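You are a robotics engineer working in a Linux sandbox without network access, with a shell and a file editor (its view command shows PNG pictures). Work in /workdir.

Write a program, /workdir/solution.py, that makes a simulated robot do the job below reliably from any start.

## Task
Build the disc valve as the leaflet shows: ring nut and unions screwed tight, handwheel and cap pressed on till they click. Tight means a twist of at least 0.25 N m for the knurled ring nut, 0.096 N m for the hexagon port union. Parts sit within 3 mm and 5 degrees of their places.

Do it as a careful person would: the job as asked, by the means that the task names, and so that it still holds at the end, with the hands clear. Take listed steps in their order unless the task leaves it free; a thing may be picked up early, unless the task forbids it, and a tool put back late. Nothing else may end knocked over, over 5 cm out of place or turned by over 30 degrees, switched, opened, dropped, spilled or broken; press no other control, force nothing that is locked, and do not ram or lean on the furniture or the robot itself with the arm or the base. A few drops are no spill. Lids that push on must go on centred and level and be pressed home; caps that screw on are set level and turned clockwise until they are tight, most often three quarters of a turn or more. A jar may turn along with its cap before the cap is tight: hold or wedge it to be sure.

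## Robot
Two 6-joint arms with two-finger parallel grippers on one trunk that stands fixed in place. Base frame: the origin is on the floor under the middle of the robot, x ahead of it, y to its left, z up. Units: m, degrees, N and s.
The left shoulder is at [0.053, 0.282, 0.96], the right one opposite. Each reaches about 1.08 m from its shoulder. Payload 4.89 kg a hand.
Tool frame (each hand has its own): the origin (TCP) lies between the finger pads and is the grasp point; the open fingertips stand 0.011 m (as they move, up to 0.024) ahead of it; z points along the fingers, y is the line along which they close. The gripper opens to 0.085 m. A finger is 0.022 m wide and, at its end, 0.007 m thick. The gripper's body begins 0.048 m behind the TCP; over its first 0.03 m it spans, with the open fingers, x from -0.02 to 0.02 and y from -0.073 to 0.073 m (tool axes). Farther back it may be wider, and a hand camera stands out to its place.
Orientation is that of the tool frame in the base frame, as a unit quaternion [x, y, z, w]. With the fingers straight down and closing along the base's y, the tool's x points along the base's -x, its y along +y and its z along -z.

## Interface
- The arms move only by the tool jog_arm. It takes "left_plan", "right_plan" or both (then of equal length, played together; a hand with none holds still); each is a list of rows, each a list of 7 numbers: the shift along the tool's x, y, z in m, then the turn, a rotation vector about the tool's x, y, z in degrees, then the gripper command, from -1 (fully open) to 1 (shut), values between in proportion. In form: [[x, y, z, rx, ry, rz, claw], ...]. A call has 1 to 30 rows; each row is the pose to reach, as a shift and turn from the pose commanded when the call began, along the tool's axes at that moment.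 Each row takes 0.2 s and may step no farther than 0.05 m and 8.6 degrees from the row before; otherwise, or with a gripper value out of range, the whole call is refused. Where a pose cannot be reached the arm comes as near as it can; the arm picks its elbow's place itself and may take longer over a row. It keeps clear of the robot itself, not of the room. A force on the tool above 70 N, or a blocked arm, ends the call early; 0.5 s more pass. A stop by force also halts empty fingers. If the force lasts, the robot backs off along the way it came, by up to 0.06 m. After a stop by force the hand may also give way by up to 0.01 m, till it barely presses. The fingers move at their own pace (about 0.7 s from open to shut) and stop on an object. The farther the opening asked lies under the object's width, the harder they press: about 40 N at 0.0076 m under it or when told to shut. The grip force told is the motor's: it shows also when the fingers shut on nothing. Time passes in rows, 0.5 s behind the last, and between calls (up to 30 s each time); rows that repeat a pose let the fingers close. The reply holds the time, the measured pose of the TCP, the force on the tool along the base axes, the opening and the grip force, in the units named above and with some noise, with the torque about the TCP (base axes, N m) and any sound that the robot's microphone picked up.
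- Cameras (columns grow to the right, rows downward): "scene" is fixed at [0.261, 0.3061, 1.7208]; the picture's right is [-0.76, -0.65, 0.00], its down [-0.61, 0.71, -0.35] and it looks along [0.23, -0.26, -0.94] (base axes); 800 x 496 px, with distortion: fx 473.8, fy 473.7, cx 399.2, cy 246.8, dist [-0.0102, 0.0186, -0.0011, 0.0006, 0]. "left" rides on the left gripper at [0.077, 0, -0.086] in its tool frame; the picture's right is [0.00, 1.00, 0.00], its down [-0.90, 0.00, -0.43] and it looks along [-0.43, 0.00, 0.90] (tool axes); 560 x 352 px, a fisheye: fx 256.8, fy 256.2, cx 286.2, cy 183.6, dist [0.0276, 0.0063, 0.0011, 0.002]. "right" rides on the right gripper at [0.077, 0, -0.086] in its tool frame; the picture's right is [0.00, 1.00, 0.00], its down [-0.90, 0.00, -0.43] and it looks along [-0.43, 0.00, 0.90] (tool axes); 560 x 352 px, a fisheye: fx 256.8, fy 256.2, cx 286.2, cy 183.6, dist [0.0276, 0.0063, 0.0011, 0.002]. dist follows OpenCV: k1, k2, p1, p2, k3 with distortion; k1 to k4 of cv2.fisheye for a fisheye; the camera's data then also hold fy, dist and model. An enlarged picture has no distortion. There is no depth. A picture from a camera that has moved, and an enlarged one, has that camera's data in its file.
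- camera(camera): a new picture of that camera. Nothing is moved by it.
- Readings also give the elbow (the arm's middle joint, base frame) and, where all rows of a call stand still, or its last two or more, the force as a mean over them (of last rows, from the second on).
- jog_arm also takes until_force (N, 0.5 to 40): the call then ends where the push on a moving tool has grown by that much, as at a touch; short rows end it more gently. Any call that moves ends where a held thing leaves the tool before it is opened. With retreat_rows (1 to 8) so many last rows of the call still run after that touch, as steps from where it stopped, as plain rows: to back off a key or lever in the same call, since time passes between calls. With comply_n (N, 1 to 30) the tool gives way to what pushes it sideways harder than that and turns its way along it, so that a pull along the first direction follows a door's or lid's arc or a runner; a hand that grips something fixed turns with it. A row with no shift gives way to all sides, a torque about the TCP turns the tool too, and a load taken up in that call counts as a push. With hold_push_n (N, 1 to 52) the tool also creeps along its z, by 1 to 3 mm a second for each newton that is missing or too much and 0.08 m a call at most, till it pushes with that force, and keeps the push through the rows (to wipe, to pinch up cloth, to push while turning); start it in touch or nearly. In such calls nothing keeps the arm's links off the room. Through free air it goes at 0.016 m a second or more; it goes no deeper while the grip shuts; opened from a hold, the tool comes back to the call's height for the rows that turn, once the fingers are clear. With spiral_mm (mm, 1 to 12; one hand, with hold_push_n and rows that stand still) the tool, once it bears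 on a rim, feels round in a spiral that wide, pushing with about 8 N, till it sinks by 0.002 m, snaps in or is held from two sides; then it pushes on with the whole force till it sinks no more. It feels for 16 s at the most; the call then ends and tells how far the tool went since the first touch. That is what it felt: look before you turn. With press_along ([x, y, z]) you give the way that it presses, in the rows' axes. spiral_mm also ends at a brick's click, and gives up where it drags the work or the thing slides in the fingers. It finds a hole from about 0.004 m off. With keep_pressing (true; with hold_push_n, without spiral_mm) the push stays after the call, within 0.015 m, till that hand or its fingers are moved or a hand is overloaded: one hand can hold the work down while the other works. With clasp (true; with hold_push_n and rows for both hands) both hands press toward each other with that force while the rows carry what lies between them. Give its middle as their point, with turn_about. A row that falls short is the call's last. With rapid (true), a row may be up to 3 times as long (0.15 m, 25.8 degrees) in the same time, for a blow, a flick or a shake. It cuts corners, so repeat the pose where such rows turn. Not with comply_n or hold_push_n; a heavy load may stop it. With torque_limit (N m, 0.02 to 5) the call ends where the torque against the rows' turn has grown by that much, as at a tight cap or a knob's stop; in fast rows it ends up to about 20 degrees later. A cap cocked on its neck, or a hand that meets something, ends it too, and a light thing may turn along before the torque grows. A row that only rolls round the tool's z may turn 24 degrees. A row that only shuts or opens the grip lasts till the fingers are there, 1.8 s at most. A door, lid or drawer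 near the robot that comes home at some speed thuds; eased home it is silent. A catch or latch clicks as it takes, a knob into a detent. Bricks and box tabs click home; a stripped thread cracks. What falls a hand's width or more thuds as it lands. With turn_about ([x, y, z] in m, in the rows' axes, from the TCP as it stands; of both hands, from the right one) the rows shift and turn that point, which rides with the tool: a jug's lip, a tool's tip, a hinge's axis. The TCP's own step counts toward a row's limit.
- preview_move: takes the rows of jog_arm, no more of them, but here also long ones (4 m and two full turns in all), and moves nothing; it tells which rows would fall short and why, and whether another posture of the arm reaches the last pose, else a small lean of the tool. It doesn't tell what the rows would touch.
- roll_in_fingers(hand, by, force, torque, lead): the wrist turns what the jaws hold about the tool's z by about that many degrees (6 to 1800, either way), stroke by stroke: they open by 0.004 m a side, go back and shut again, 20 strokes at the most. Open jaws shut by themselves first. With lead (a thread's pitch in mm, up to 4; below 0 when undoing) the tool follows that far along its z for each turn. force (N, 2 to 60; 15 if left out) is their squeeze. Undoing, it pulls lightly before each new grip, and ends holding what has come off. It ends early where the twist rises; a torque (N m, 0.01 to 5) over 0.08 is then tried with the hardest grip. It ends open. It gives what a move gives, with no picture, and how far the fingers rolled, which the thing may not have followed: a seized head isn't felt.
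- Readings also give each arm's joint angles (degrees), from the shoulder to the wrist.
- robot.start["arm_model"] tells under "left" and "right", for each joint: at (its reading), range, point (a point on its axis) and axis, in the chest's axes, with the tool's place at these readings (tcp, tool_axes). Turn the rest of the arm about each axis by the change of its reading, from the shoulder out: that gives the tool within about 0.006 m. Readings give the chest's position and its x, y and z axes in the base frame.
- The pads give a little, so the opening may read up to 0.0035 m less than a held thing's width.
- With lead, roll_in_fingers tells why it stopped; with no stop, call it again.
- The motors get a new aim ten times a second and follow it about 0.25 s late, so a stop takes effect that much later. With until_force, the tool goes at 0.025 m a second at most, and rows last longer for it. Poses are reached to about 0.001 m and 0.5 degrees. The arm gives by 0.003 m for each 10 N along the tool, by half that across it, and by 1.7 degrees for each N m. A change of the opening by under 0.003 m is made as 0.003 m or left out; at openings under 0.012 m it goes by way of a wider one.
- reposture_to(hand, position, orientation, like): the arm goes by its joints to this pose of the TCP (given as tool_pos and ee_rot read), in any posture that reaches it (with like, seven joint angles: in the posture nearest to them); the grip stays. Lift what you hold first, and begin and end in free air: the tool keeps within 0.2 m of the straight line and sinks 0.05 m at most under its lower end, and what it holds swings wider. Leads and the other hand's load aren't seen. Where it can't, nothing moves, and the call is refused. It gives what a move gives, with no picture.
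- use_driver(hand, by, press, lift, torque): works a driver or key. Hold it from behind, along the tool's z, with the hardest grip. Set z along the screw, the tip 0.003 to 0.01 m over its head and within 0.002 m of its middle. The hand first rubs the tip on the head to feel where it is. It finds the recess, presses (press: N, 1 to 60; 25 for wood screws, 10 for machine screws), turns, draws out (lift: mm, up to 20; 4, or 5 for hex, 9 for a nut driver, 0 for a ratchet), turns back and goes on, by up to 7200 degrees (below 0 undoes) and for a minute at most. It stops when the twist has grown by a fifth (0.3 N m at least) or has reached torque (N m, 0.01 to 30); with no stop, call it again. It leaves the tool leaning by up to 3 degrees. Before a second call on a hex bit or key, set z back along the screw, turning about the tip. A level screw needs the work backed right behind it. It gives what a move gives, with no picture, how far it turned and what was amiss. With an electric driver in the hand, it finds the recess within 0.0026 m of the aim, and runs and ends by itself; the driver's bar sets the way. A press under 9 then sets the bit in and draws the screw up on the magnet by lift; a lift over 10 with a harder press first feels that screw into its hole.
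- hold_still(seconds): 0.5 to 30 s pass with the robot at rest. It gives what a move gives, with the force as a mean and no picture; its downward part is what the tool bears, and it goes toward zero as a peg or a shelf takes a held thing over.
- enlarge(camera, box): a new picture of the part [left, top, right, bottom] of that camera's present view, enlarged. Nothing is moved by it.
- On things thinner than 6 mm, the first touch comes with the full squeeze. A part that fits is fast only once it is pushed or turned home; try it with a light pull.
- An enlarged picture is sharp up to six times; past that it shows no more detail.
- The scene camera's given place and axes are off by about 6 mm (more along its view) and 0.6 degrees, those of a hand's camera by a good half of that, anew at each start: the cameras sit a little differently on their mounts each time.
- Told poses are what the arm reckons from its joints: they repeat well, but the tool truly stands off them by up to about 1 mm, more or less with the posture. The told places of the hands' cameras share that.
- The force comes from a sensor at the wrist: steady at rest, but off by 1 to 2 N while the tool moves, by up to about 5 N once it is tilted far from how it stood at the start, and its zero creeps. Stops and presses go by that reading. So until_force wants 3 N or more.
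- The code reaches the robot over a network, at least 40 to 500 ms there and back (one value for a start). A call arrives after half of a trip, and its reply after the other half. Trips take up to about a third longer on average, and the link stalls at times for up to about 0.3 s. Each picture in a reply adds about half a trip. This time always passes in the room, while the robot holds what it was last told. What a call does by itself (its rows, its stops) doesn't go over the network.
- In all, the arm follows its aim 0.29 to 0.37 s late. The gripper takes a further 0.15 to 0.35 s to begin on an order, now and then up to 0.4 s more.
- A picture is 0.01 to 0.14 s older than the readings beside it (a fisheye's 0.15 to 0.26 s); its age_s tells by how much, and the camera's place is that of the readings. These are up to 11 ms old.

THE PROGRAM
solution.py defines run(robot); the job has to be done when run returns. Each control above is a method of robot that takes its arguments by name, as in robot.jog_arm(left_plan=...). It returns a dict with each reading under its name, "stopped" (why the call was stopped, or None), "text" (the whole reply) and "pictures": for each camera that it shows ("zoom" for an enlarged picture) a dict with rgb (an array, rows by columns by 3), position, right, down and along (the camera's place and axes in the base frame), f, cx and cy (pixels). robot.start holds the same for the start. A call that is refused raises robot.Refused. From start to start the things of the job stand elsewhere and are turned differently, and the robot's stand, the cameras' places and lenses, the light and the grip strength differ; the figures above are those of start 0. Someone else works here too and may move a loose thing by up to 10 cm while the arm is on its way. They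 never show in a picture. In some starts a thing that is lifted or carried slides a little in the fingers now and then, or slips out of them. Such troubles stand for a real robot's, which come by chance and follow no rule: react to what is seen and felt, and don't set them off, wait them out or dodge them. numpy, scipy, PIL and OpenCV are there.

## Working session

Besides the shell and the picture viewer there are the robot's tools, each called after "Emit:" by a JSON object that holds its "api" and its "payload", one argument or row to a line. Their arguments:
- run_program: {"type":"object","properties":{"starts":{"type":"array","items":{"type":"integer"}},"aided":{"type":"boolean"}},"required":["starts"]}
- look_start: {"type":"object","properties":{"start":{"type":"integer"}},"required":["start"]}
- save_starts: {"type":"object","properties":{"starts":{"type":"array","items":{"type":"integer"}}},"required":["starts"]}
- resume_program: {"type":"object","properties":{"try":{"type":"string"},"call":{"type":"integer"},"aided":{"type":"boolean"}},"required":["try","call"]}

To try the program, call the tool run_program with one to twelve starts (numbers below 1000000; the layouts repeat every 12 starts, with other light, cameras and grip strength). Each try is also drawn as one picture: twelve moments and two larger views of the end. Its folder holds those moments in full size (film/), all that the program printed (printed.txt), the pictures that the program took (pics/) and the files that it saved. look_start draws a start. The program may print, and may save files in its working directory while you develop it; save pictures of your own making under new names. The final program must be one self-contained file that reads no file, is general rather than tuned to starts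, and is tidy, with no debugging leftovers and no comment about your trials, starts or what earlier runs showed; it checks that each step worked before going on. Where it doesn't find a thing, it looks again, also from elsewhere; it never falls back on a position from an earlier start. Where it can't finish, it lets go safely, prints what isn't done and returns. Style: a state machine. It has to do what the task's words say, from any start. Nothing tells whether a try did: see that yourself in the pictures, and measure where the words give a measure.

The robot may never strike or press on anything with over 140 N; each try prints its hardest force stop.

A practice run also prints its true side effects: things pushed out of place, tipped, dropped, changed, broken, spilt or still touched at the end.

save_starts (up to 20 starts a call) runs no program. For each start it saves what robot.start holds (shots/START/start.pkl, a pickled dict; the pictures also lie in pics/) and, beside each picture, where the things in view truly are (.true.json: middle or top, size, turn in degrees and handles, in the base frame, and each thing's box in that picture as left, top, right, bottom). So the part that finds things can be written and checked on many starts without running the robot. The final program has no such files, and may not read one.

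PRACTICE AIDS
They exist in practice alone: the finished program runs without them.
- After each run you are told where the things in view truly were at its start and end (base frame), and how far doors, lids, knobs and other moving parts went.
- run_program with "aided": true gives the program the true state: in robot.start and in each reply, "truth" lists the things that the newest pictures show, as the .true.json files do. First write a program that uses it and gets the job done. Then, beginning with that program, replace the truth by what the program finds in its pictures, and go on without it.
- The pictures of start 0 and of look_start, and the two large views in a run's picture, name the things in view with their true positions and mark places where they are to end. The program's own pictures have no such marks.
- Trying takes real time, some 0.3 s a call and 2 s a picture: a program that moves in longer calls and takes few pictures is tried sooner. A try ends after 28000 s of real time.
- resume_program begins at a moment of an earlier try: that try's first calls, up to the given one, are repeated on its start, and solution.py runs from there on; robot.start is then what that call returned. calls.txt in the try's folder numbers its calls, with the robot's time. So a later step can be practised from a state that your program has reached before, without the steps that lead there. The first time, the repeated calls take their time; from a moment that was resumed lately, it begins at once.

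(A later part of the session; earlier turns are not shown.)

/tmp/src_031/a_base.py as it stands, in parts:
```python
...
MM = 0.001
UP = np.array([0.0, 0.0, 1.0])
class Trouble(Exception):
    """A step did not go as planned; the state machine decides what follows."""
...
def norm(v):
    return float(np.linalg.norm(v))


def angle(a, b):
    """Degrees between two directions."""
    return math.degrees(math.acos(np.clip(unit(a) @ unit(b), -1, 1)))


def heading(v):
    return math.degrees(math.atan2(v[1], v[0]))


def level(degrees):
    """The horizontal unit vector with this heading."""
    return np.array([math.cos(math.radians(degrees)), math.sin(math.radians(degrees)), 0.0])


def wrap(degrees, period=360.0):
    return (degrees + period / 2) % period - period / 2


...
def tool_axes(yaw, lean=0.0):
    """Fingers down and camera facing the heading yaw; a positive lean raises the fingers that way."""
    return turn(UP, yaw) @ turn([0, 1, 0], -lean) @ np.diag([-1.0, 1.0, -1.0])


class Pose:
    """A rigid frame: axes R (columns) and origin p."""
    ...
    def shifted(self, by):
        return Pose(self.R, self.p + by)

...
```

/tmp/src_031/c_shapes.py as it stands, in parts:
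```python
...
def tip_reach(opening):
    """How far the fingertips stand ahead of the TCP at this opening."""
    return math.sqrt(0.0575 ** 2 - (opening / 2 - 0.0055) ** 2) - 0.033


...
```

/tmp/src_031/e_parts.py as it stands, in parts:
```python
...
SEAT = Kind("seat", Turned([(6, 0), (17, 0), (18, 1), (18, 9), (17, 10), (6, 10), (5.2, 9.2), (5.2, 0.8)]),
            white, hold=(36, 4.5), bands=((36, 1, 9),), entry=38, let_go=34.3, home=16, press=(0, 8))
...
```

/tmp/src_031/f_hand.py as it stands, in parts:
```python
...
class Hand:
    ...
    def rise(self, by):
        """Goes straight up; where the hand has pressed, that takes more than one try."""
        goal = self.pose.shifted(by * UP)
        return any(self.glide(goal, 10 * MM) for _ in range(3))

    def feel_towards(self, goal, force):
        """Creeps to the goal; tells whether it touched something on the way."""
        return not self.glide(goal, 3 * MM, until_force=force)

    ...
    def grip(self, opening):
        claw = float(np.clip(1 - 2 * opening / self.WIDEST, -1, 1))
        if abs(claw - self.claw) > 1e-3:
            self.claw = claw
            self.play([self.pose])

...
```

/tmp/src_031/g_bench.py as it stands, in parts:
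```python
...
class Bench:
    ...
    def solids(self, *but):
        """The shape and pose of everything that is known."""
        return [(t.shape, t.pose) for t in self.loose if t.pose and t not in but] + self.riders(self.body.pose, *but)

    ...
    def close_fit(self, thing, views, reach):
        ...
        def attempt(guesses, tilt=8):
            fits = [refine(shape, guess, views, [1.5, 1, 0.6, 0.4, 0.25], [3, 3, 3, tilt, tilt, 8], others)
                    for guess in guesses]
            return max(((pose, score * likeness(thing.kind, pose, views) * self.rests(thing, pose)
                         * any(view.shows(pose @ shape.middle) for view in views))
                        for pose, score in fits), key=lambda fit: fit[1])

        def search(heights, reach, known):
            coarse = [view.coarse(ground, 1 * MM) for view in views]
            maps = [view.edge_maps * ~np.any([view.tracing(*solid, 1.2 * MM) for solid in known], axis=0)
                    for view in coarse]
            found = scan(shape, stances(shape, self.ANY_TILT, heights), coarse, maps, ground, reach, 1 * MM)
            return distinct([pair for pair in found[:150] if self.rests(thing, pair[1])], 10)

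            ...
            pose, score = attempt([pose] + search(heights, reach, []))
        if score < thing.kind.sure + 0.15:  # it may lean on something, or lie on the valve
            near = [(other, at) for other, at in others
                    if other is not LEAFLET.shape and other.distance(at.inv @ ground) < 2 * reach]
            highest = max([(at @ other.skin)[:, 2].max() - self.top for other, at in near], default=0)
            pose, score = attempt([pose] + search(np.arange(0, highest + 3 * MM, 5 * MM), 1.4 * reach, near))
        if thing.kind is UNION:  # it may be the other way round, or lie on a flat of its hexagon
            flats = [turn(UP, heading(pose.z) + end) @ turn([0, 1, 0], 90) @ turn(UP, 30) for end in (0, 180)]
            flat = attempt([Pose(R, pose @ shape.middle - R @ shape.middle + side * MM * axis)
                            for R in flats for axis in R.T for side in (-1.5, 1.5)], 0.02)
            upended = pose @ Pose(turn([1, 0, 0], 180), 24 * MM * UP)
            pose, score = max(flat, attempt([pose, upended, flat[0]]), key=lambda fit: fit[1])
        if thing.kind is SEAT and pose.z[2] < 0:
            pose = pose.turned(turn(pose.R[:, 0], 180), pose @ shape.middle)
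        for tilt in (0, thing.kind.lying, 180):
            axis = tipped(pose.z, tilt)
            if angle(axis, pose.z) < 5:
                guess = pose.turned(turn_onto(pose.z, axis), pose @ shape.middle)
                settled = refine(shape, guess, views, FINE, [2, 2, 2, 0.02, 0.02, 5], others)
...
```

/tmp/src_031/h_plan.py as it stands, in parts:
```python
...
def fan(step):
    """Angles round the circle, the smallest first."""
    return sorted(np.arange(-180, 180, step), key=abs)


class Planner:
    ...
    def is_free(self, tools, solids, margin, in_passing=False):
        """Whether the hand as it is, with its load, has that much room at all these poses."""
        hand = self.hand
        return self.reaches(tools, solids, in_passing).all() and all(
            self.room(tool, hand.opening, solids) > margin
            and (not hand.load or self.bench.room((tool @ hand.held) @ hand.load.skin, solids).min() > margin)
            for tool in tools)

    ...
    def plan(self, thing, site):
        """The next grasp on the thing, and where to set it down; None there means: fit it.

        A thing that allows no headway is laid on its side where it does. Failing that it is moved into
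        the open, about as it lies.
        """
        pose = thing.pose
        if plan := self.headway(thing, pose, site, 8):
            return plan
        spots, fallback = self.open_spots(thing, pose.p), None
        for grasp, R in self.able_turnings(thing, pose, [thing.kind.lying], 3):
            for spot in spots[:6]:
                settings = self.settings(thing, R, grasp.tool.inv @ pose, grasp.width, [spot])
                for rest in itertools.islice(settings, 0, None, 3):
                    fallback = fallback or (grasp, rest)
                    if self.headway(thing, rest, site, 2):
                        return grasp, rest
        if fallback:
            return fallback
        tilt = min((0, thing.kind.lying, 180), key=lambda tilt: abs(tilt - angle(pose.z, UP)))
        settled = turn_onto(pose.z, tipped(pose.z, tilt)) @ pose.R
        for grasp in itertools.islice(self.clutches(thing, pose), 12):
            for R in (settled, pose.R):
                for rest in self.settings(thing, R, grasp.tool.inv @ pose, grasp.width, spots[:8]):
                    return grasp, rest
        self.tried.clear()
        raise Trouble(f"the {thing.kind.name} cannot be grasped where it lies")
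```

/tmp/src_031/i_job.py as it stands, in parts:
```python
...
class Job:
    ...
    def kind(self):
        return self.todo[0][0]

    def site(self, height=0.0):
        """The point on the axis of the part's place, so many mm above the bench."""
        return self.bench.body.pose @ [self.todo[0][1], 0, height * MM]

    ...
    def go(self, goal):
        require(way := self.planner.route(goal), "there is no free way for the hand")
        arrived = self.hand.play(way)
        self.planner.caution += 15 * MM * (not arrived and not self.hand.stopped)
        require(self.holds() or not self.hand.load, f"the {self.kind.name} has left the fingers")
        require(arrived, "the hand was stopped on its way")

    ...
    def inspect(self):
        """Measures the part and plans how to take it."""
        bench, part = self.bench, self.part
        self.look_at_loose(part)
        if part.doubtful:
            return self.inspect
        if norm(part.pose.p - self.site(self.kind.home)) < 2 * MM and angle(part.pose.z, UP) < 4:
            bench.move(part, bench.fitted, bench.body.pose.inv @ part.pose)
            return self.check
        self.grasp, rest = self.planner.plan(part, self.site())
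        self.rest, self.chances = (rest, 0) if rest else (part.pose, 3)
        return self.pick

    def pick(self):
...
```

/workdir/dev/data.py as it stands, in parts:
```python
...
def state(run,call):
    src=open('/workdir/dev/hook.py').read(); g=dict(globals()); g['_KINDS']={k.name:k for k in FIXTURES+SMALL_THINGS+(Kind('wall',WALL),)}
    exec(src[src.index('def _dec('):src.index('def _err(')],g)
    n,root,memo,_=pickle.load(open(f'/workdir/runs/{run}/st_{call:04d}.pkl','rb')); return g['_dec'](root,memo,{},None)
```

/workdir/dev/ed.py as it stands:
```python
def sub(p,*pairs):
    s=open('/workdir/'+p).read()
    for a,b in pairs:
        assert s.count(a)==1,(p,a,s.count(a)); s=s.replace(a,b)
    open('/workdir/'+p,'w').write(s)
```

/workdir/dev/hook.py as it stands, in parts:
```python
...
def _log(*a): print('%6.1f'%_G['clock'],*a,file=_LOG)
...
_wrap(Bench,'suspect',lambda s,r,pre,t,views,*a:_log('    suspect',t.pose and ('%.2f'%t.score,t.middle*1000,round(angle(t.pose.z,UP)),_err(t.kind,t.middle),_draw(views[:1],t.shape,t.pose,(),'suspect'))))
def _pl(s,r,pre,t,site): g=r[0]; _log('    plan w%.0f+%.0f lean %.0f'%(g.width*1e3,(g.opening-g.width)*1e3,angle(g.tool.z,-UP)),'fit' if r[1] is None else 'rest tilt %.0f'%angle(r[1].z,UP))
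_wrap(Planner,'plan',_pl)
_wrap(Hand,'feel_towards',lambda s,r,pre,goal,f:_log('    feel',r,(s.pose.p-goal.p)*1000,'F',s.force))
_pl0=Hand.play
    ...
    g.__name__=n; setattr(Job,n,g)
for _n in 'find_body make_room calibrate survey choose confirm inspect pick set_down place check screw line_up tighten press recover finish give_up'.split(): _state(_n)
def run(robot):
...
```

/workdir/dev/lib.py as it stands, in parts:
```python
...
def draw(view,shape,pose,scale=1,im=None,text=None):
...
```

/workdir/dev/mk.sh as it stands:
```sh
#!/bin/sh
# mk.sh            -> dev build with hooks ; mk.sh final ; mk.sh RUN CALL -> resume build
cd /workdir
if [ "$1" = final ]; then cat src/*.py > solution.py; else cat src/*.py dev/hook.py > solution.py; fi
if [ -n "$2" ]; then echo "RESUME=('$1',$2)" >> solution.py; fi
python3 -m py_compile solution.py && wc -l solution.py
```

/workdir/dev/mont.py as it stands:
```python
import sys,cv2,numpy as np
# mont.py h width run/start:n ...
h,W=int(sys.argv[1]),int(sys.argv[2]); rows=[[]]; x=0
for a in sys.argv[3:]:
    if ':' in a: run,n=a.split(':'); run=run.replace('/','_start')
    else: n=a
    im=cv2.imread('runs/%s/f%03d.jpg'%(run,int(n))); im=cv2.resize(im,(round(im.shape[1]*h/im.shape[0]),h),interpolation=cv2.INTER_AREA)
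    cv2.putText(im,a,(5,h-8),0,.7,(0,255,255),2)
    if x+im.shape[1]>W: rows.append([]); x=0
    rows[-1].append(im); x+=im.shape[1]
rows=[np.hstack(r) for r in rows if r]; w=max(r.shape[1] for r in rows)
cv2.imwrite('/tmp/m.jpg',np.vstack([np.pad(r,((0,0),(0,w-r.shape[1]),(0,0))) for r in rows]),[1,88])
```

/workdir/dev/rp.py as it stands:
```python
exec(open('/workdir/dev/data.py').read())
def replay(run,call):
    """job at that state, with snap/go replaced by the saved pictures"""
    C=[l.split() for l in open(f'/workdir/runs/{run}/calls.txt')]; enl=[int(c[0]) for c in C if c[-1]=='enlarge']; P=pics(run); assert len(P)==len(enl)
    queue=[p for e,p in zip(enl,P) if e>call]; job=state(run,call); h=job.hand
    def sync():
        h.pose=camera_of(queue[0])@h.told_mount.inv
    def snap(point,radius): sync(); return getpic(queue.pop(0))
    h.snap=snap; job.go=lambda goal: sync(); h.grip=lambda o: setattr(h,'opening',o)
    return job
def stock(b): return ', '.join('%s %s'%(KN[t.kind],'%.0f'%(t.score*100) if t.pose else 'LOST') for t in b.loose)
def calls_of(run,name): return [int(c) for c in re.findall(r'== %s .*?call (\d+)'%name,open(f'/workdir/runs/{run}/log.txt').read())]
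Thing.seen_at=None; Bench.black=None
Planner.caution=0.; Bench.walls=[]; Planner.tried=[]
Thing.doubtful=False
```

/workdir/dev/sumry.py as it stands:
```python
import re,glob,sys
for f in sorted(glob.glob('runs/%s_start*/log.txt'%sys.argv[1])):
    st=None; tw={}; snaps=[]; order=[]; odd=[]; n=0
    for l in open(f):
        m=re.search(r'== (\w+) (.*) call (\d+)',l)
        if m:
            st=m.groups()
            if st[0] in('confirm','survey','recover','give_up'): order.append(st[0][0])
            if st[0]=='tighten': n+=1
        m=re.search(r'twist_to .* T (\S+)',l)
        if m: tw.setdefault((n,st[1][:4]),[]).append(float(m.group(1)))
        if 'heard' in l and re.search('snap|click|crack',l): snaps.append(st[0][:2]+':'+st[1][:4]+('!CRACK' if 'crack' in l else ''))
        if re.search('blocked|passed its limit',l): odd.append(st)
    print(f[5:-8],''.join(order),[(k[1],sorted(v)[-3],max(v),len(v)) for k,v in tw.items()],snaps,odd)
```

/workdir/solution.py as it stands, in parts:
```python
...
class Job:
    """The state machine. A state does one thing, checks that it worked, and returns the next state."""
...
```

```bash
cd /workdir; cat > /tmp/e1.py <<'EOF'
exec(open('/workdir/dev/ed.py').read())
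sub('src/h_plan.py',
('''        """The next grasp on the thing, and where to set it down; None there means: fit it.

        A thing that allows no headway is laid on its side where it does. Failing that it is moved into
        the open, about as it lies.
        """''','''        """The next grasp on the thing, and where to set it down (None there means: fit it); or None.

        A thing that allows no headway is laid on its side where it does. Failing that it is moved into
        the open, about as it lies.
        """'''),
('''        self.tried.clear()
        raise Trouble(f"the {thing.kind.name} cannot be grasped where it lies")
''','''        self.tried.clear()
        return None

    def prodding(self, thing):
        """The upright tool with its fingertips level with the thing's top, as near to that as there is room for."""
        points, others = thing.pose @ thing.shape.surface, self.bench.solids(thing)
        top = points[points[:, 2].argmax()]
        uphill = (top - thing.middle) * [1, 1, 0]
        for inset, change in itertools.product((0.5, 0.75, 1), sorted(fan(30), key=lambda yaw: abs(wrap(yaw, 180)))):
            tool = Pose(tool_axes(heading(uphill) + change), top - inset * uphill + tip_reach(0) * UP)
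            if self.is_free([tool.shifted(-8 * MM * UP), tool.shifted(20 * MM * UP)], others, -1 * MM):
                return tool
        raise Trouble(f"the fingers cannot get at the {thing.kind.name}")
'''))
sub('src/i_job.py',
('''        self.grasp, rest = self.planner.plan(part, self.site())
        self.rest, self.chances = (rest, 0) if rest else (part.pose, 3)
        return self.pick
''','''        offset = part.middle - self.site(SEAT.entry)
        in_bore = part.kind is SEAT and norm(offset[:2]) < 3 * MM and offset[2] < 0 and angle(part.pose.z, UP) < 45
        if in_bore or not (plan := self.planner.plan(part, self.site())):
            return self.prod
        self.grasp, rest = plan
        self.rest, self.chances = (rest, 0) if rest else (part.pose, 3)
        return self.pick

    def prod(self):
        """Pushes on the high side of a part that is stuck where it cannot be taken, harder at each try."""
        hand = self.hand
        hand.grip(0)
        tool = self.planner.prodding(self.part)
        self.go(tool.shifted(12 * MM * UP))
        hand.feel_towards(tool.shifted(-14 * MM * UP), min(8 * self.visits["prod"], 30))
        hand.rise(30 * MM)
        hand.grip(45 * MM)
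        return self.inspect
'''))
sub('dev/hook.py',("inspect pick set_down","inspect prod pick set_down"),
("def _pl(s,r,pre,t,site): g=r[0]; _log(","def _pl(s,r,pre,t,site):\n    if not r: return _log('    plan none')\n    g=r[0]; _log("))
EOF
python3 /tmp/e1.py; cat dev/data.py; cat dev/b2.py; cat dev/two.sh; grep -n "close\|confirm\|TROUBLE" runs/031_start78/log.txt | head -30
```

```text
exec(open('/workdir/dev/lib.py').read())
def load(i,run='021'):
    D=pickle.load(open(f'/workdir/runs/{run}_start{i}/data.pkl','rb')); D['M']=Pose(*D['mount']); D['B']=Pose(*D['body']); return D
def mosaic(D,S,target,reach=.3,px=.0006,M=None):
    tool=Pose(*S[0]['tool']); tool=Pose(camera_R(S[0])@D['told'][0].T,tool.p)
    v=overhead(S,tool@(M or D['M']),target,reach,px); v.blockers.append((gripper(S[0]['opening']),tool)); return v
def camera_R(s): return told(s).R
KD=dict(leaflet=LEAFLET,body=BODY,case=CASE,big=LARGE_BOARD,small=SMALL_BOARD,wheel=HANDWHEEL,bonnet=BONNET,ring=RING_GAUGE,nut=NUT,seat=SEAT,spindle=SPINDLE,bearing=BEARING,plug=PLUG_GAUGE,union=UNION,cap=CAP)
SH={n:k.shape for n,k in KD.items()}; KN={k:n for n,k in KD.items()}
NAME=dict(seat='white valve seat',spindle='slotted valve spindle',bearing='bronze thrust bearing',bonnet='brass valve bonnet',nut='knurled ring nut',wheel='red valve handwheel',cap='white handwheel cap',union='hexagon port union',body='blue valve body',leaflet='disc valve leaflet',case='wooden gauge case',big='black kit board',small='black kit board',ring='steel ring gauge',plug='steel plug gauge')
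def truths(D,n):
    T=D['T'][NAME[n]]
    if n in('big','small'): T=[t for t in T if (t['size'][0]>.18)==(n=='big')]
    return T
def miss(D,n,P):
    best=None
    for t in truths(D,n):
        c=np.array(t['centre']); m=P@SH[n].middle
        if n=='leaflet': m=P@[0,.0965,.1325]
        if n=='body': m=P@[0,0,.019]
        e=(norm(m-c)*1000,angle(P.z,UP)-t['tilt'])
        if best is None or e[0]<best[0]: best=e
    return best
def pics(run):
    import os
    out=[]
    for f in sorted(glob.glob(f'/workdir/runs/{run}/pics/*_zoom.json')):
        d=json.load(open(f)); d['file']=f[:-5]+'.png'; out.append(d)
    return out
def getpic(d): return dict(d,rgb=cv2.imread(d['file'])[...,::-1])
def state(run,call):
    src=open('/workdir/dev/hook.py').read(); g=dict(globals()); g['_KINDS']={k.name:k for k in FIXTURES+SMALL_THINGS+(Kind('wall',WALL),)}
    exec(src[src.index('def _dec('):src.index('def _err(')],g)
    n,root,memo,_=pickle.load(open(f'/workdir/runs/{run}/st_{call:04d}.pkl','rb')); return g['_dec'](root,memo,{},None)
exec(open('/workdir/dev/rp.py').read())
cases=[]
for f in sorted(glob.glob('/workdir/runs/02[678]_start*/log.txt')):
    run=f.split('/')[-2]; L=open(f).read().split('\n')
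    for i,l in enumerate(L):
        m=re.search(r'close (\S+) (f\d+) moved \[(.*?)\] tilt (\d+) foot (\S+)\s+true d\[(.*?)\] tilt (\d+)',l)
        if m and '== inspect port union' in L[i-1]:
            mv,d=(np.array([float(x) for x in m.group(k).split()]) for k in (3,6)); sc=float(m.group(1))
            if (sc<=0.475 and norm(d)<5): cases.append((run,int(re.search(r'call (\d+)',L[i-1]).group(1)),sc,mv-d,d))
for run,call,sc,true,d in cases[int(sys.argv[1])::2]:
    job=replay(run,call); b=job.bench; cf=b.close_fit
    def f(t,views,reach):
        t0=time.time(); r=cf(t,views,reach)
        print(run,call,'was %.2f'%sc,d,'now %.2f tilt %.0f'%(r[1],angle(r[0].z,UP)),np.round((r[0]@t.shape.middle-t.middle)*1000-true,1),'%.0fs'%(time.time()-t0),flush=True); raise Trouble
    b.close_fit=f
    try: job.inspect()
    except Trouble: pass
#!/bin/bash
export OMP_NUM_THREADS=1 OPENBLAS_NUM_THREADS=1
timeout 570 python3 $1 ${2:-0,1,2,3,4,5} ${@:4} > /tmp/a.txt 2>&1 &
timeout 570 python3 $1 ${3:-6,7,8,9,10,11} ${@:4} > /tmp/b.txt 2>&1; wait; cat /tmp/a.txt /tmp/b.txt
15:  61.2 == confirm seat call 27 real 167 rss 383
16:  89.9     close 0.52 f008 moved [ 0.1 -0.2  1.5] tilt 90 foot -0.5  true d[ 0.4  0.3 -0.9] tilt 90
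17:  89.9 == confirm seat call 32 real 200 rss 383
18: 104.3     close 0.29 f009 moved [-0.1  0.3 -1.3] tilt 90 foot -0.1  true d[3.2 2.5 1.5] tilt 90
19: 104.3 TROUBLE the port union is not where it was
24: 145.4 == confirm seat call 48 real 311 rss 508
25: 165.9     close 0.12 f011 moved [-21.5 -37.    1.6] tilt 90 foot 2.0  true d[-250.  -101.9    0.9] tilt 90
26: 165.9 TROUBLE the port union is not where it was
31: 206.7 == confirm seat call 65 real 425 rss 510
32: 228.1     close 0.11 f013 moved [ -3.5 -37.4 -17.7] tilt 90 foot -6.2  true d[-202.8  -38.    -7.4] tilt 90
33: 228.1 TROUBLE the port union is not where it was
39: 270.1 == confirm seat call 81 real 548 rss 510
40: 303.6     close 0.13 f016 moved [-2.1 11.8  2.2] tilt 90 foot 13.0  true d[-207.1  -95.8   11.8] tilt 90
41: 303.6 TROUBLE the port union is not where it was
47: 367.7     close 0.61 f018 moved [-0.2  0.6  0.8] tilt 0 foot 15.7  true d[ 0.3  0.6 -0.4] tilt 0
59: 400.1 == confirm spindle call 118 real 744 rss 517
60: 421.0     close 0.52 f024 moved [ 5.3  1.1 -1.1] tilt 90 foot -0.8  true d[-0.  1.  0.] tilt 90
62: 430.7     close 0.60 f025 moved [ 0.  -0.5  0.6] tilt 0 foot 8.3  true d[1.  0.5 0.1] tilt 0
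76: 467.1     close 0.64 f031 moved [0.1 0.5 0.2] tilt 0 foot 0.1  true d[ 0.6  0.6 -0.1] tilt 0
89: 501.6     close 0.67 f037 moved [-0.1  0.1  0.9] tilt 0 foot 16.4  true d[ 0.7  0.9 -0.2] tilt 0
102: 537.2     close 0.71 f043 moved [0.1 0.4 0.4] tilt 0 foot 15.5  true d[ 1.1  0.2 -0.5] tilt 0
155: 748.1     close 0.51 f057 moved [0.5 1.  0.4] tilt 90 foot -0.6  true d[ 0.6  0.5 -1. ] tilt 90
164: 799.0     close 0.47 f060 moved [-1.1  1.3 -0.1] tilt 90 foot 15.1  true d[ 0.3  0.6 -0. ] tilt 90
174: 839.7     close 0.60 f063 moved [ 0.3  0.4 -0.6] tilt 0 foot 15.4  true d[ 0.4  0.9 -0.2] tilt 0
222:1023.5     close 0.46 f079 moved [-0.   0.   0.6] tilt 90 foot -0.2  true d[-0.1  1.1  0.6] tilt 90
232:1062.2     close 0.50 f082 moved [-0.2  0.6 -0.3] tilt 0 foot -0.1  true d[0.1 0.4 0.2] tilt 0
280:1242.4     close 0.73 f098 moved [-0.8  1.5 -2.2] tilt 0 foot -0.8  true d[ 0.3  1.  -0.4] tilt 0
304:1299.2     close 0.70 f106 moved [ 0.3  0.3 -0.3] tilt 0 foot -0.0  true d[ 0.   0.7 -0.6] tilt 0
```

```bash
cd /workdir; cat > /tmp/e2.py <<'EOF'
exec(open('/workdir/dev/ed.py').read())
sub('src/g_bench.py',
('''            flat = attempt([Pose(R, pose @ shape.middle - R @ shape.middle + side * MM * axis)
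                            for R in flats for axis in R.T for side in (-1.5, 1.5)], 0.02)
''','''            shifts = [side * MM * axis for axis in flats[0].T for side in (-1.5, 1.5)]
            shifts += [side * MM * level(heading(pose.z) + 90) - MM * UP for side in (-4, 4)]
            flat = attempt([Pose(R, pose @ shape.middle - R @ shape.middle + by) for R in flats for by in shifts], 0.02)
'''))
EOF
python3 /tmp/e2.py; cat dev/lib.py | head -20; cat > dev/b3.py <<'EOF'
exec(open('/workdir/dev/rp.py').read())
cases=[]
for f in sorted(glob.glob('/workdir/runs/03[01]_start*/log.txt')):
    run=f.split('/')[-2]; L=open(f).read().split('\n')
    for i,l in enumerate(L):
        m=re.search(r'close (\S+) (f\d+) moved \[(.*?)\] tilt (\d+) foot (\S+)\s+true d\[(.*?)\] tilt (\d+)',l)
        if m and ('== inspect port union' in L[i-1] or '== confirm' in L[i-1]):
            mv,d=(np.array([float(x) for x in m.group(k).split()]) for k in (3,6)); sc=float(m.group(1))
            if (sc<=0.46 and norm(d)<6): cases.append((run,int(re.search(r'call (\d+)',L[i-1]).group(1)),sc,mv-d,d,'confirm' if 'confirm' in L[i-1] else 'inspect'))
print(len(cases))
for run,call,sc,true,d,st in cases[::-1][int(sys.argv[1])::2]:
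    job=replay(run,call); b=job.bench; cf=b.close_fit
    def f(t,views,reach):
        t0=time.time(); r=cf(t,views,reach)
        print(run,call,t.kind.name,'was %.2f'%sc,d,'now %.2f tilt %.0f'%(r[1],angle(r[0].z,UP)),np.round((r[0]@t.shape.middle-t.middle)*1000-true,1),'%.0fs'%(time.time()-t0),flush=True); raise Trouble
    b.close_fit=f
    try: getattr(job,st)()
    except Trouble: pass
EOF
dev/two.sh dev/b3.py 0 1
```

```text
import glob,pickle,sys,time,json
exec(''.join(open(f).read() for f in sorted(glob.glob('/workdir/src/*.py'))))
sys.path.insert(0,'/workdir/dev')
np.set_printoptions(precision=4,suppress=True,linewidth=200)
def told(s): return Pose(Rotation.from_matrix(np.stack([s['right'],s['down'],s['along']],1)).as_matrix(),s['position'])
def mkview(s,cam,bl=()): return View(s['rgb'],s['f'],(s['cx'],s['cy']),cam,bl)
def draw(view,shape,pose,scale=1,im=None,text=None):
    if im is None: im=cv2.resize(np.ascontiguousarray(view.rgb[...,::-1]).clip(0,255).astype(np.uint8),None,fx=scale,fy=scale,interpolation=cv2.INTER_CUBIC)
    pts,n=view.visible_edges(shape,pose,())
    if len(pts):
        _,w=view.match(pts,n,1.5); px=view.project(pts)
        for p,k in zip(px,w):
            cv2.circle(im,tuple(np.round(((p+.5)*scale-.5)*16).astype(int)),14,(0,255,0) if k>0.3 else (255,0,255),-1,cv2.LINE_AA,4)
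    if text: cv2.putText(im,text,(5,20),0,.6,(0,255,255),2)
    return im
13
031_start82 340 port union was 0.46 [-0.4  0.1  0.6] now 0.44 tilt 90 [-0.8 -0.1  0.7] 4s
031_start80 323 port union was 0.45 [-0.2  0.7  0.2] now 0.44 tilt 90 [-0.1  1.   1.2] 3s
031_start78 387 port union was 0.46 [-0.1  1.1  0.6] now 0.35 tilt 90 [ 0.9  1.  -1.3] 25s
031_start76 193 port union was 0.42 [ 0.4 -0.2  0.1] now 0.44 tilt 90 [ 0.3 -0.7  0.1] 4s
030_start70 313 port union was 0.43 [-0.1  0.6 -0. ] now 0.44 tilt 90 [-0.   0.   0.1] 4s
030_start68 312 port union was 0.44 [0.2 0.  0.7] now 0.45 tilt 90 [0.6 0.2 0.2] 3s
030_start65 316 port union was 0.43 [-0.3  0.2  0.8] now 0.44 tilt 90 [-0.7  0.2  0.7] 2s
13
031_start80 338 port union was 0.45 [-1.1  0.9  0.4] now 0.44 tilt 90 [-1.1  1.   0.9] 3s
031_start80 216 port union was 0.43 [-0.3  0.9  0.2] now 0.42 tilt 90 [-0.4  1.4  1.3] 3s
031_start78 32 port union was 0.29 [3.2 2.5 1.5] now 0.41 tilt 90 [ 1.   1.  -1.9] 23s
031_start74 219 port union was 0.45 [ 1.   0.2 -0.3] now 0.43 tilt 90 [0.9 0.1 0.5] 3s
030_start70 197 port union was 0.45 [ 0.2  0.7 -0.1] now 0.47 tilt 90 [-1.3  1.1  0.1] 3s
030_start66 31 port union was 0.46 [0.1 0.2 0. ] now 0.49 tilt 90 [-0.5  0.2  0.6] 2s
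```

```bash
cd /workdir; python3 dev/mont.py 400 1600 031/78:8 9 24 57 60 79; grep -n "mount\|calibrate" runs/031_start78/log.txt
```

```text
5:  22.8 == calibrate seat call 7 real 51 rss 183
6:  26.1     calibrate 0.73 [1.8 0.9 1.4] f002
7:  30.2     calibrate 0.76 [1.9 1.  3.1] f003
8:  34.6     calibrate 0.74 [ 1.6  1.3 -0.4] f004
9:  40.9     calibrate 0.67 [6.8 9.4 0.9] f005
10:  49.7     calibrate 0.72 [-4.7  7.7  1.1] f006
11:  49.7     mount [ 81.1   2.  -86.7] [464.8  90.5 739.9] rms 0.16
126: 646.1    ! jog_arm stopped in row 30 (left hand): the torque grew by the amount asked; the commanded pose is now the measured one
201: 964.0    ! jog_arm stopped in row 5 (left hand): the torque grew by the amount asked; the commanded pose is now the measured one
260:1186.4    ! jog_arm stopped in row 5 (left hand): the torque grew by the amount asked; the commanded pose is now the measured one
```

View /tmp/m.jpg

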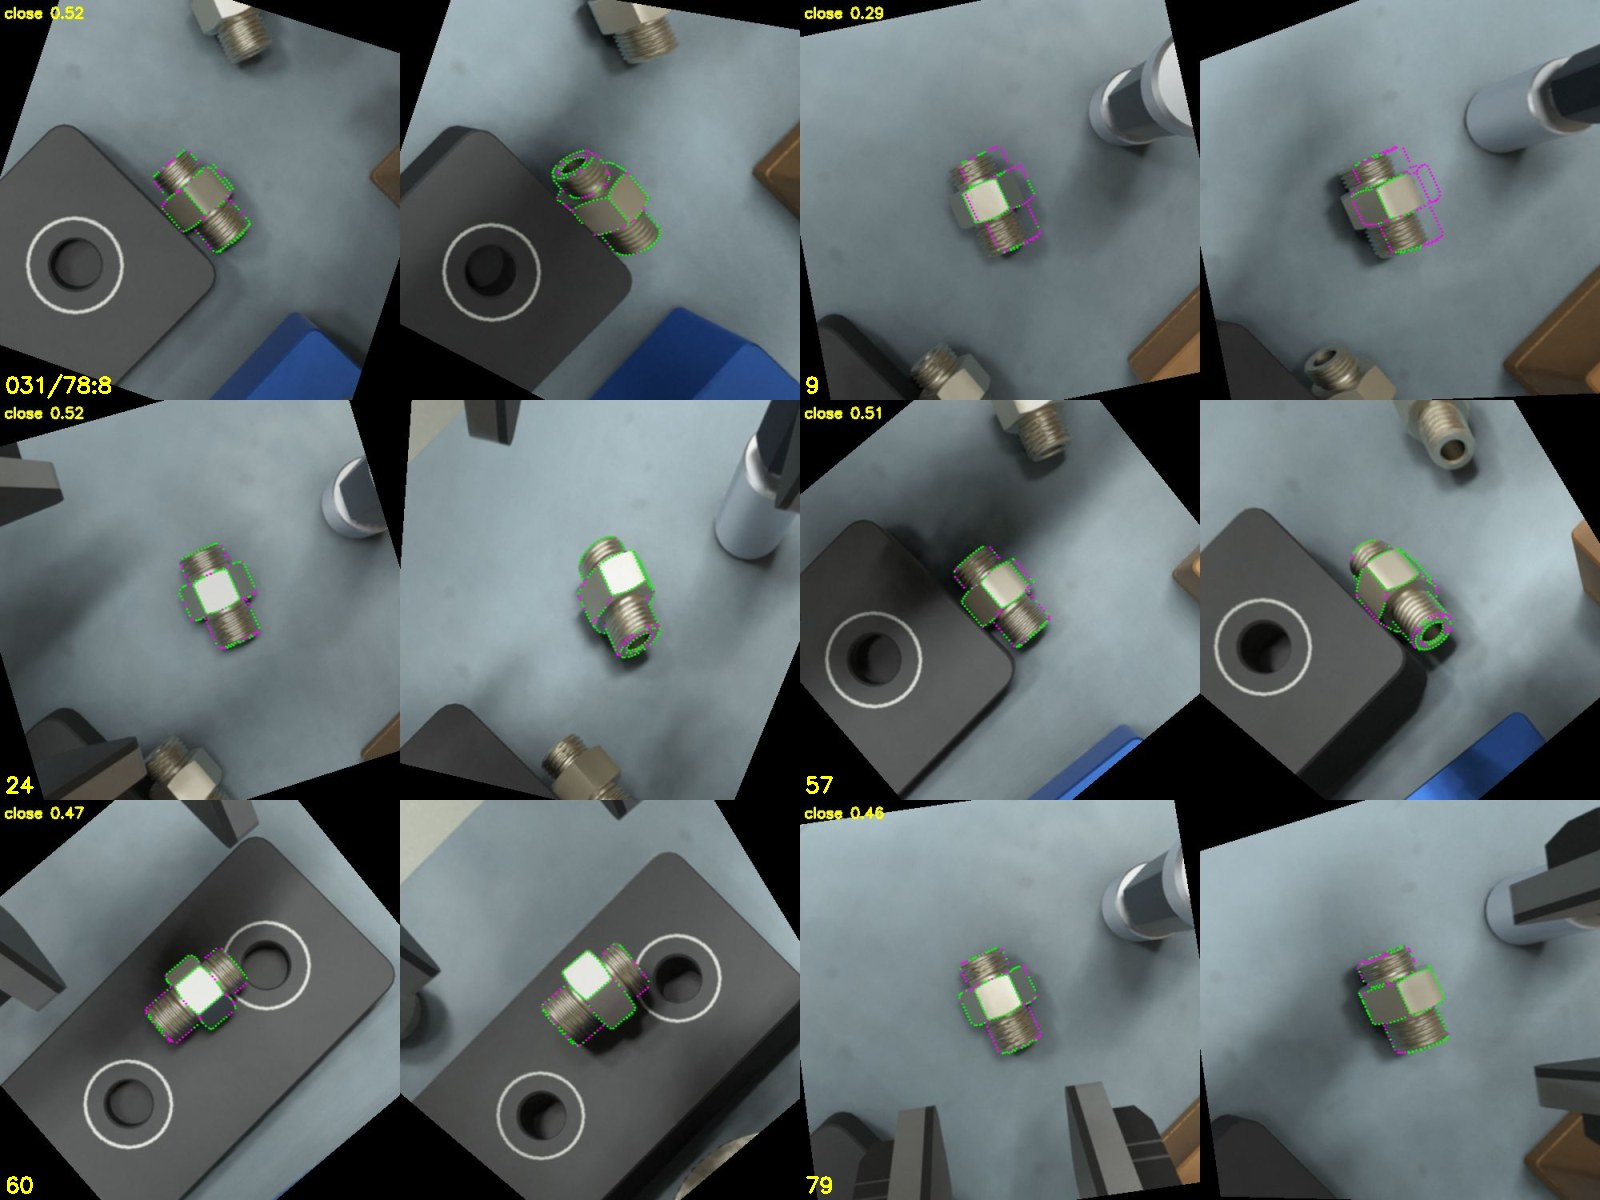

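```bash
cd /workdir; cat > /tmp/t1.py <<'EOF'
import sys
lib=open('/workdir/dev/lib.py').read()
if sys.argv[1]=='0': lib=lib.replace('/workdir/src/','/tmp/src_031/')
exec(lib); exec(open('/workdir/dev/data.py').read().split('\n',1)[1]); exec(open('/workdir/dev/rp.py').read().split('\n',1)[1])
for run,call,st in (('031_start78',387,'inspect'),('031_start78',32,'confirm')):
    job=replay(run,call); b=job.bench; cf=b.close_fit
    def f(t,views,reach):
        r=cf(t,views,reach); print(sys.argv[1],call,'%.2f'%r[1],(r[0]@t.shape.middle)*1000, angle(r[0].z,t.pose.z))
        cv2.imwrite('/tmp/u%s_%d.jpg'%(sys.argv[1],call),np.hstack([draw(v,t.shape,r[0]) for v in views])); raise Trouble
    b.close_fit=f
    try: getattr(job,st)()
    except Trouble: pass
EOF
ls /tmp/src_031; dev/two.sh /tmp/t1.py 0 1; python3 -c "
import cv2,numpy as np
r=lambda n:cv2.imread('/tmp/u%s.jpg'%n)
cv2.imwrite('/tmp/m.jpg',np.vstack([np.hstack([r('0_387'),r('1_387')]),np.hstack([r('0_32'),r('1_32')])]))"; dev/mk.sh 031_start68 66
```

```text
a_base.py
b_kin.py
c_shapes.py
d_vision.py
e_parts.py
f_hand.py
g_bench.py
h_plan.py
i_job.py
0 387 0.35 [473.922  238.8985 746.7265] 0.3248035700630216
0 32 0.41 [474.0273 239.0378 746.1872] 4.283168680602662
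1 387 0.35 [473.922  238.8985 746.7265] 0.3248035700630216
1 32 0.41 [474.0241 239.0423 746.188 ] 4.279934410426022
2429 solution.py
```

View /tmp/m.jpg

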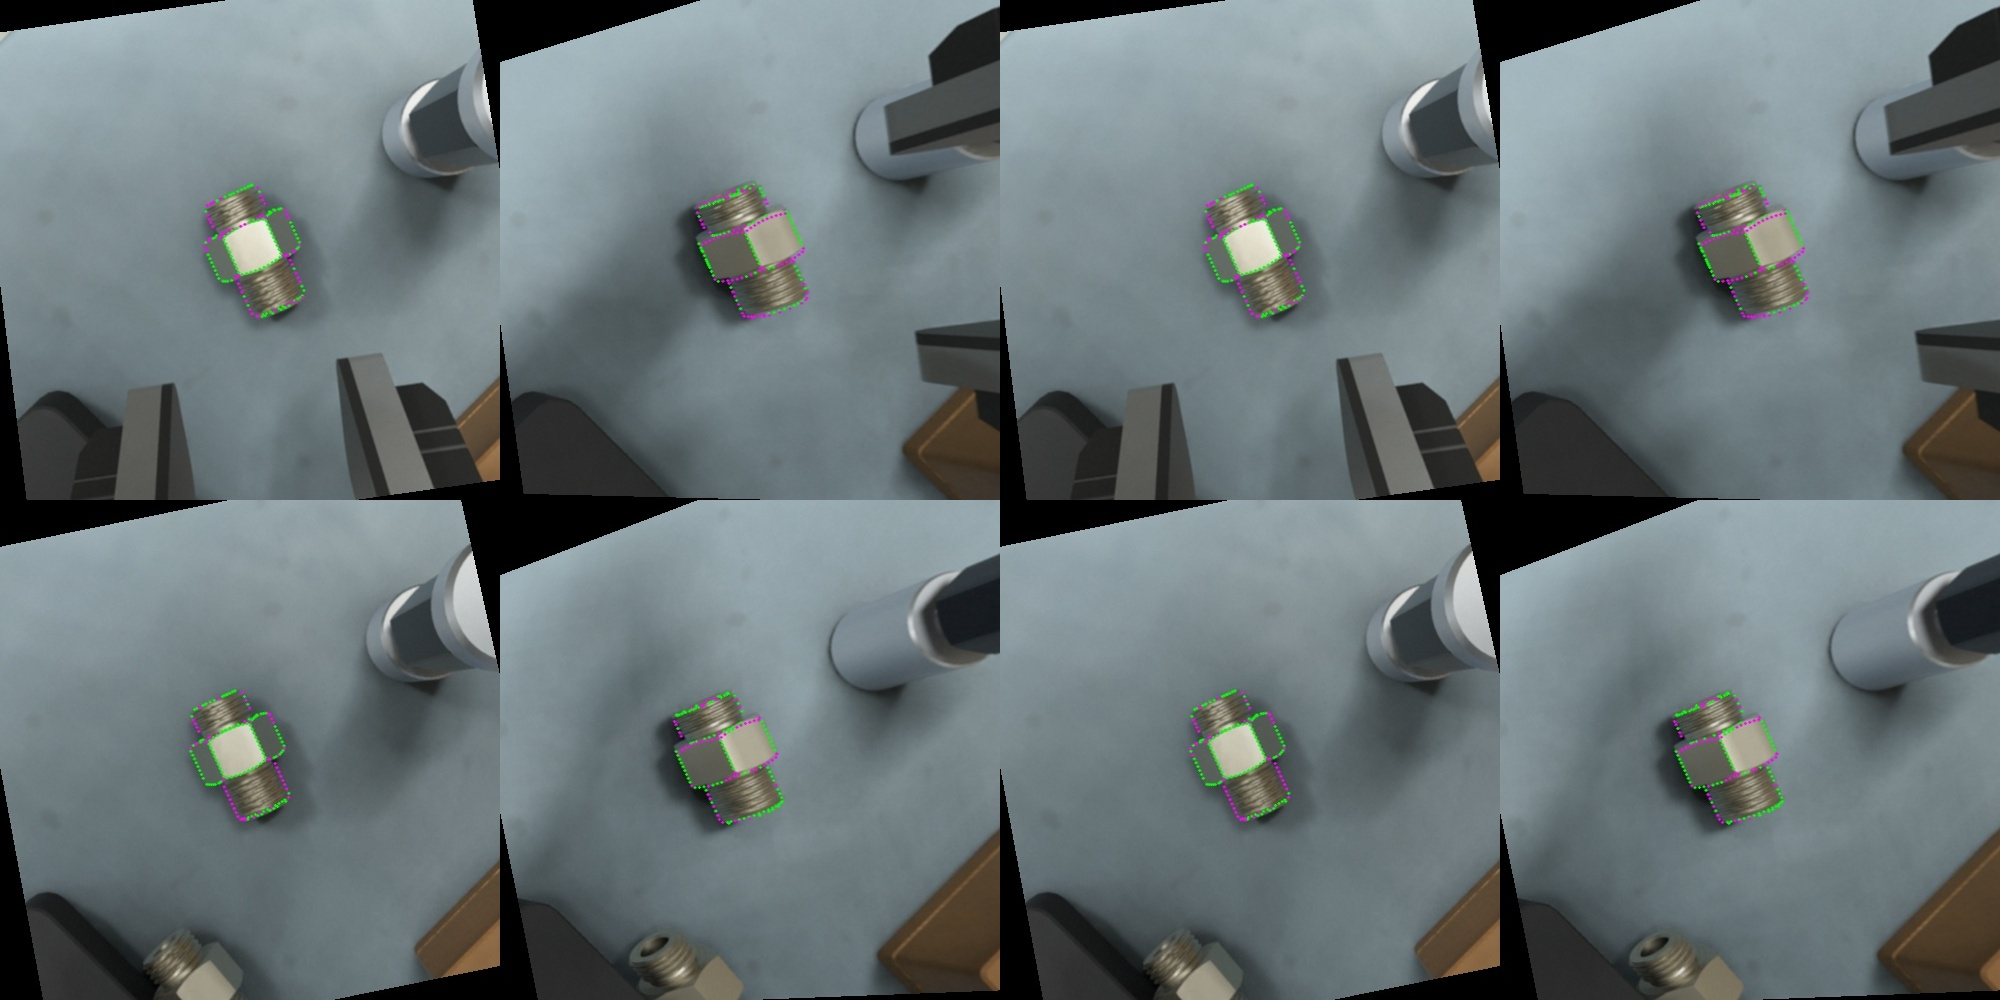

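```bash
cd /workdir; cat >> solution.py <<'EOF'
_ch=Job.choose
def choose(s): return s.give_up if len(s.todo)<9 or s.visits['prod']>5 else _ch(s)
Job.choose=choose
EOF
python3 -m py_compile solution.py
```

```text
(no output)
```

Emit:
{"api": "resume_program", "payload": {
  "try": "031_start68",
  "call": 66,
  "aided": true
}}

```text
start 68: the program ran to its end; ended at 209 s after 30 calls; force stops 0; side effects: none; picture: runs/032_start68/film.png
truly, at the start (base frame, m): blue valve body middle [0.505, -0.351, 0.759], turned -179.0 degrees; white valve seat middle [0.614, -0.495, 0.761], turned 5.0 degrees; slotted valve spindle middle [0.45, -0.5, 0.781], turned -69.0 degrees; bronze thrust bearing middle [0.418, -0.274, 0.747], turned 166.0 degrees; brass valve bonnet middle [0.518, -0.5, 0.771], turned 103.0 degrees; knurled ring nut middle [0.584, -0.427, 0.763], turned 19.0 degrees; hexagon port union middle [0.612, -0.288, 0.748], turned 169.0 degrees; hexagon port union middle [0.645, -0.226, 0.748], turned 12.0 degrees; red valve handwheel middle [0.584, -0.216, 0.765], turned 57.0 degrees; white handwheel cap middle [0.473, -0.175, 0.748], turned 108.0 degrees; disc valve leaflet middle [0.61, -0.64, 0.873], turned 180.0 degrees; black kit board middle [0.518, -0.462, 0.748], turned 180.0 degrees; black kit board middle [0.518, -0.235, 0.748], turned 180.0 degrees; steel plug gauge middle [0.699, -0.225, 0.78], turned 124.0 degrees
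truly, at the end (base frame, m): blue valve body middle [0.519, -0.351, 0.759], turned -180.0 degrees; white valve seat middle [0.518, -0.351, 0.761], turned 72.0 degrees; slotted valve spindle middle [0.45, -0.5, 0.781], turned -69.0 degrees; bronze thrust bearing middle [0.418, -0.274, 0.747], turned 166.0 degrees; brass valve bonnet middle [0.518, -0.5, 0.771], turned 103.0 degrees; knurled ring nut middle [0.584, -0.427, 0.763], turned 19.0 degrees; hexagon port union middle [0.612, -0.288, 0.748], turned 169.0 degrees; hexagon port union middle [0.645, -0.226, 0.748], turned 12.0 degrees; red valve handwheel middle [0.584, -0.216, 0.765], turned 57.0 degrees; white handwheel cap middle [0.473, -0.175, 0.748], turned 108.0 degrees; black kit board middle [0.518, -0.462, 0.748], turned 180.0 degrees; black kit board middle [0.518, -0.235, 0.748], turned 180.0 degrees; steel plug gauge middle [0.699, -0.225, 0.78], turned 124.0 degrees; wooden gauge case middle [0.744, -0.402, 0.753], turned 180.0 degrees; disc valve leaflet middle [0.61, -0.64, 0.873], turned 180.0 degrees; steel ring gauge middle [0.806, -0.22, 0.751], turned -166.0 degrees
Not done: spindle, bearing, bonnet, ring nut, port union, port union, handwheel, cap
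clock 208.9 calls 96 real 235 rss 203
```

```bash
cd /workdir; cat runs/032_start68/log.txt; grep -h "true d\[" runs/03*/log.txt | grep "body True" | wc -l; python3 dev/sumry.py 031 | head -30
```

```text
   0.0 == inspect seat call 67 real 158 rss 125
 150.9     close 0.62 f018 moved [-0.1  0.1 -6.3] tilt 19 foot 22.9  true d[-0.7  0.2  0.2] tilt 18
 150.9 == prod seat call 71 real 167 rss 169
 159.1    ! jog_arm stopped in row 8 (right hand): the force on the tool changed by as much as was asked; the commanded pose now l
 159.1     feel True [-0.1 -0.2 10.7] F [ 0.8 -1.3  1. ]
 162.5 == inspect seat call 76 real 178 rss 169
 166.7     close 0.60 f019 moved [ 0.1  0.2 -3.2] tilt 11 foot 21.6  true d[-0.6  0.3 -0. ] tilt 11
 166.7 == prod seat call 80 real 187 rss 199
 182.5     feel False [ 0.1 -0.4  1.4] F [-2.1 -0.7  5. ]
 185.8 == inspect seat call 86 real 208 rss 199
 198.5     close 0.67 f020 moved [-0.2 -0.2 -8.8] tilt 0 foot 16.0  true d[0.2 0.2 0.1] tilt 0
 198.5 == check seat call 91 real 223 rss 203
 203.8     body True 0.67 f021 [0.2 0.  0.1] 0.4  true d[-0.4  0.1  0.1] tilt 0
 203.8     part True 0.69 f022 [-0.2 -0.  16.6] tilt 0.3 spin 2  true d[0.4 0.1 0.7] tilt 0
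 203.8 == give_up spindle call 94 real 231 rss 203
516
031_start68 sccrsrsrsrsrsrsrsrsrsrsrsrsrsrsrsrsrsrsrsrsrsrsrsrsrsrsrsg [] [] []
031_start74 scc [('ring', 0.403, 0.413, 11), ('port', 0.177, 0.188, 15), ('port', 0.16, 0.21, 19)] ['pr:hand', 'pl:cap'] []
031_start75 scrsrs [('ring', 0.42, 0.5, 10), ('port', 0.165, 0.175, 8), ('port', 0.167, 0.177, 19)] ['pr:hand', 'pl:cap'] []
031_start76 sc [('ring', 0.395, 0.495, 7), ('port', 0.17, 0.17, 15), ('port', 0.162, 0.193, 19)] ['pr:hand', 'pr:cap'] []
031_start77 sc [('ring', 0.37, 0.51, 13), ('port', 0.16, 0.18, 13), ('port', 0.163, 0.193, 19)] ['pr:hand', 'pl:cap'] []
031_start78 sccrscrscrscrsc [('ring', 0.417, 0.618, 12), ('port', 0.165, 0.175, 10), ('port', 0.167, 0.177, 9)] ['pr:hand', 'pr:cap'] []
031_start80 scc [('ring', 0.38, 0.41, 13), ('port', 0.177, 0.258, 18), ('port', 0.165, 0.165, 18)] ['pr:hand', 'pl:cap'] []
031_start82 scc [('ring', 0.47, 0.57, 10), ('port', 0.162, 0.182, 15), ('port', 0.163, 0.212, 20)] ['pr:hand', 'pl:cap'] []
```

```bash
cd /workdir; dev/mk.sh; rm -rf /tmp/src_033; cp -r src /tmp/src_033
```

```text
2428 solution.py
```

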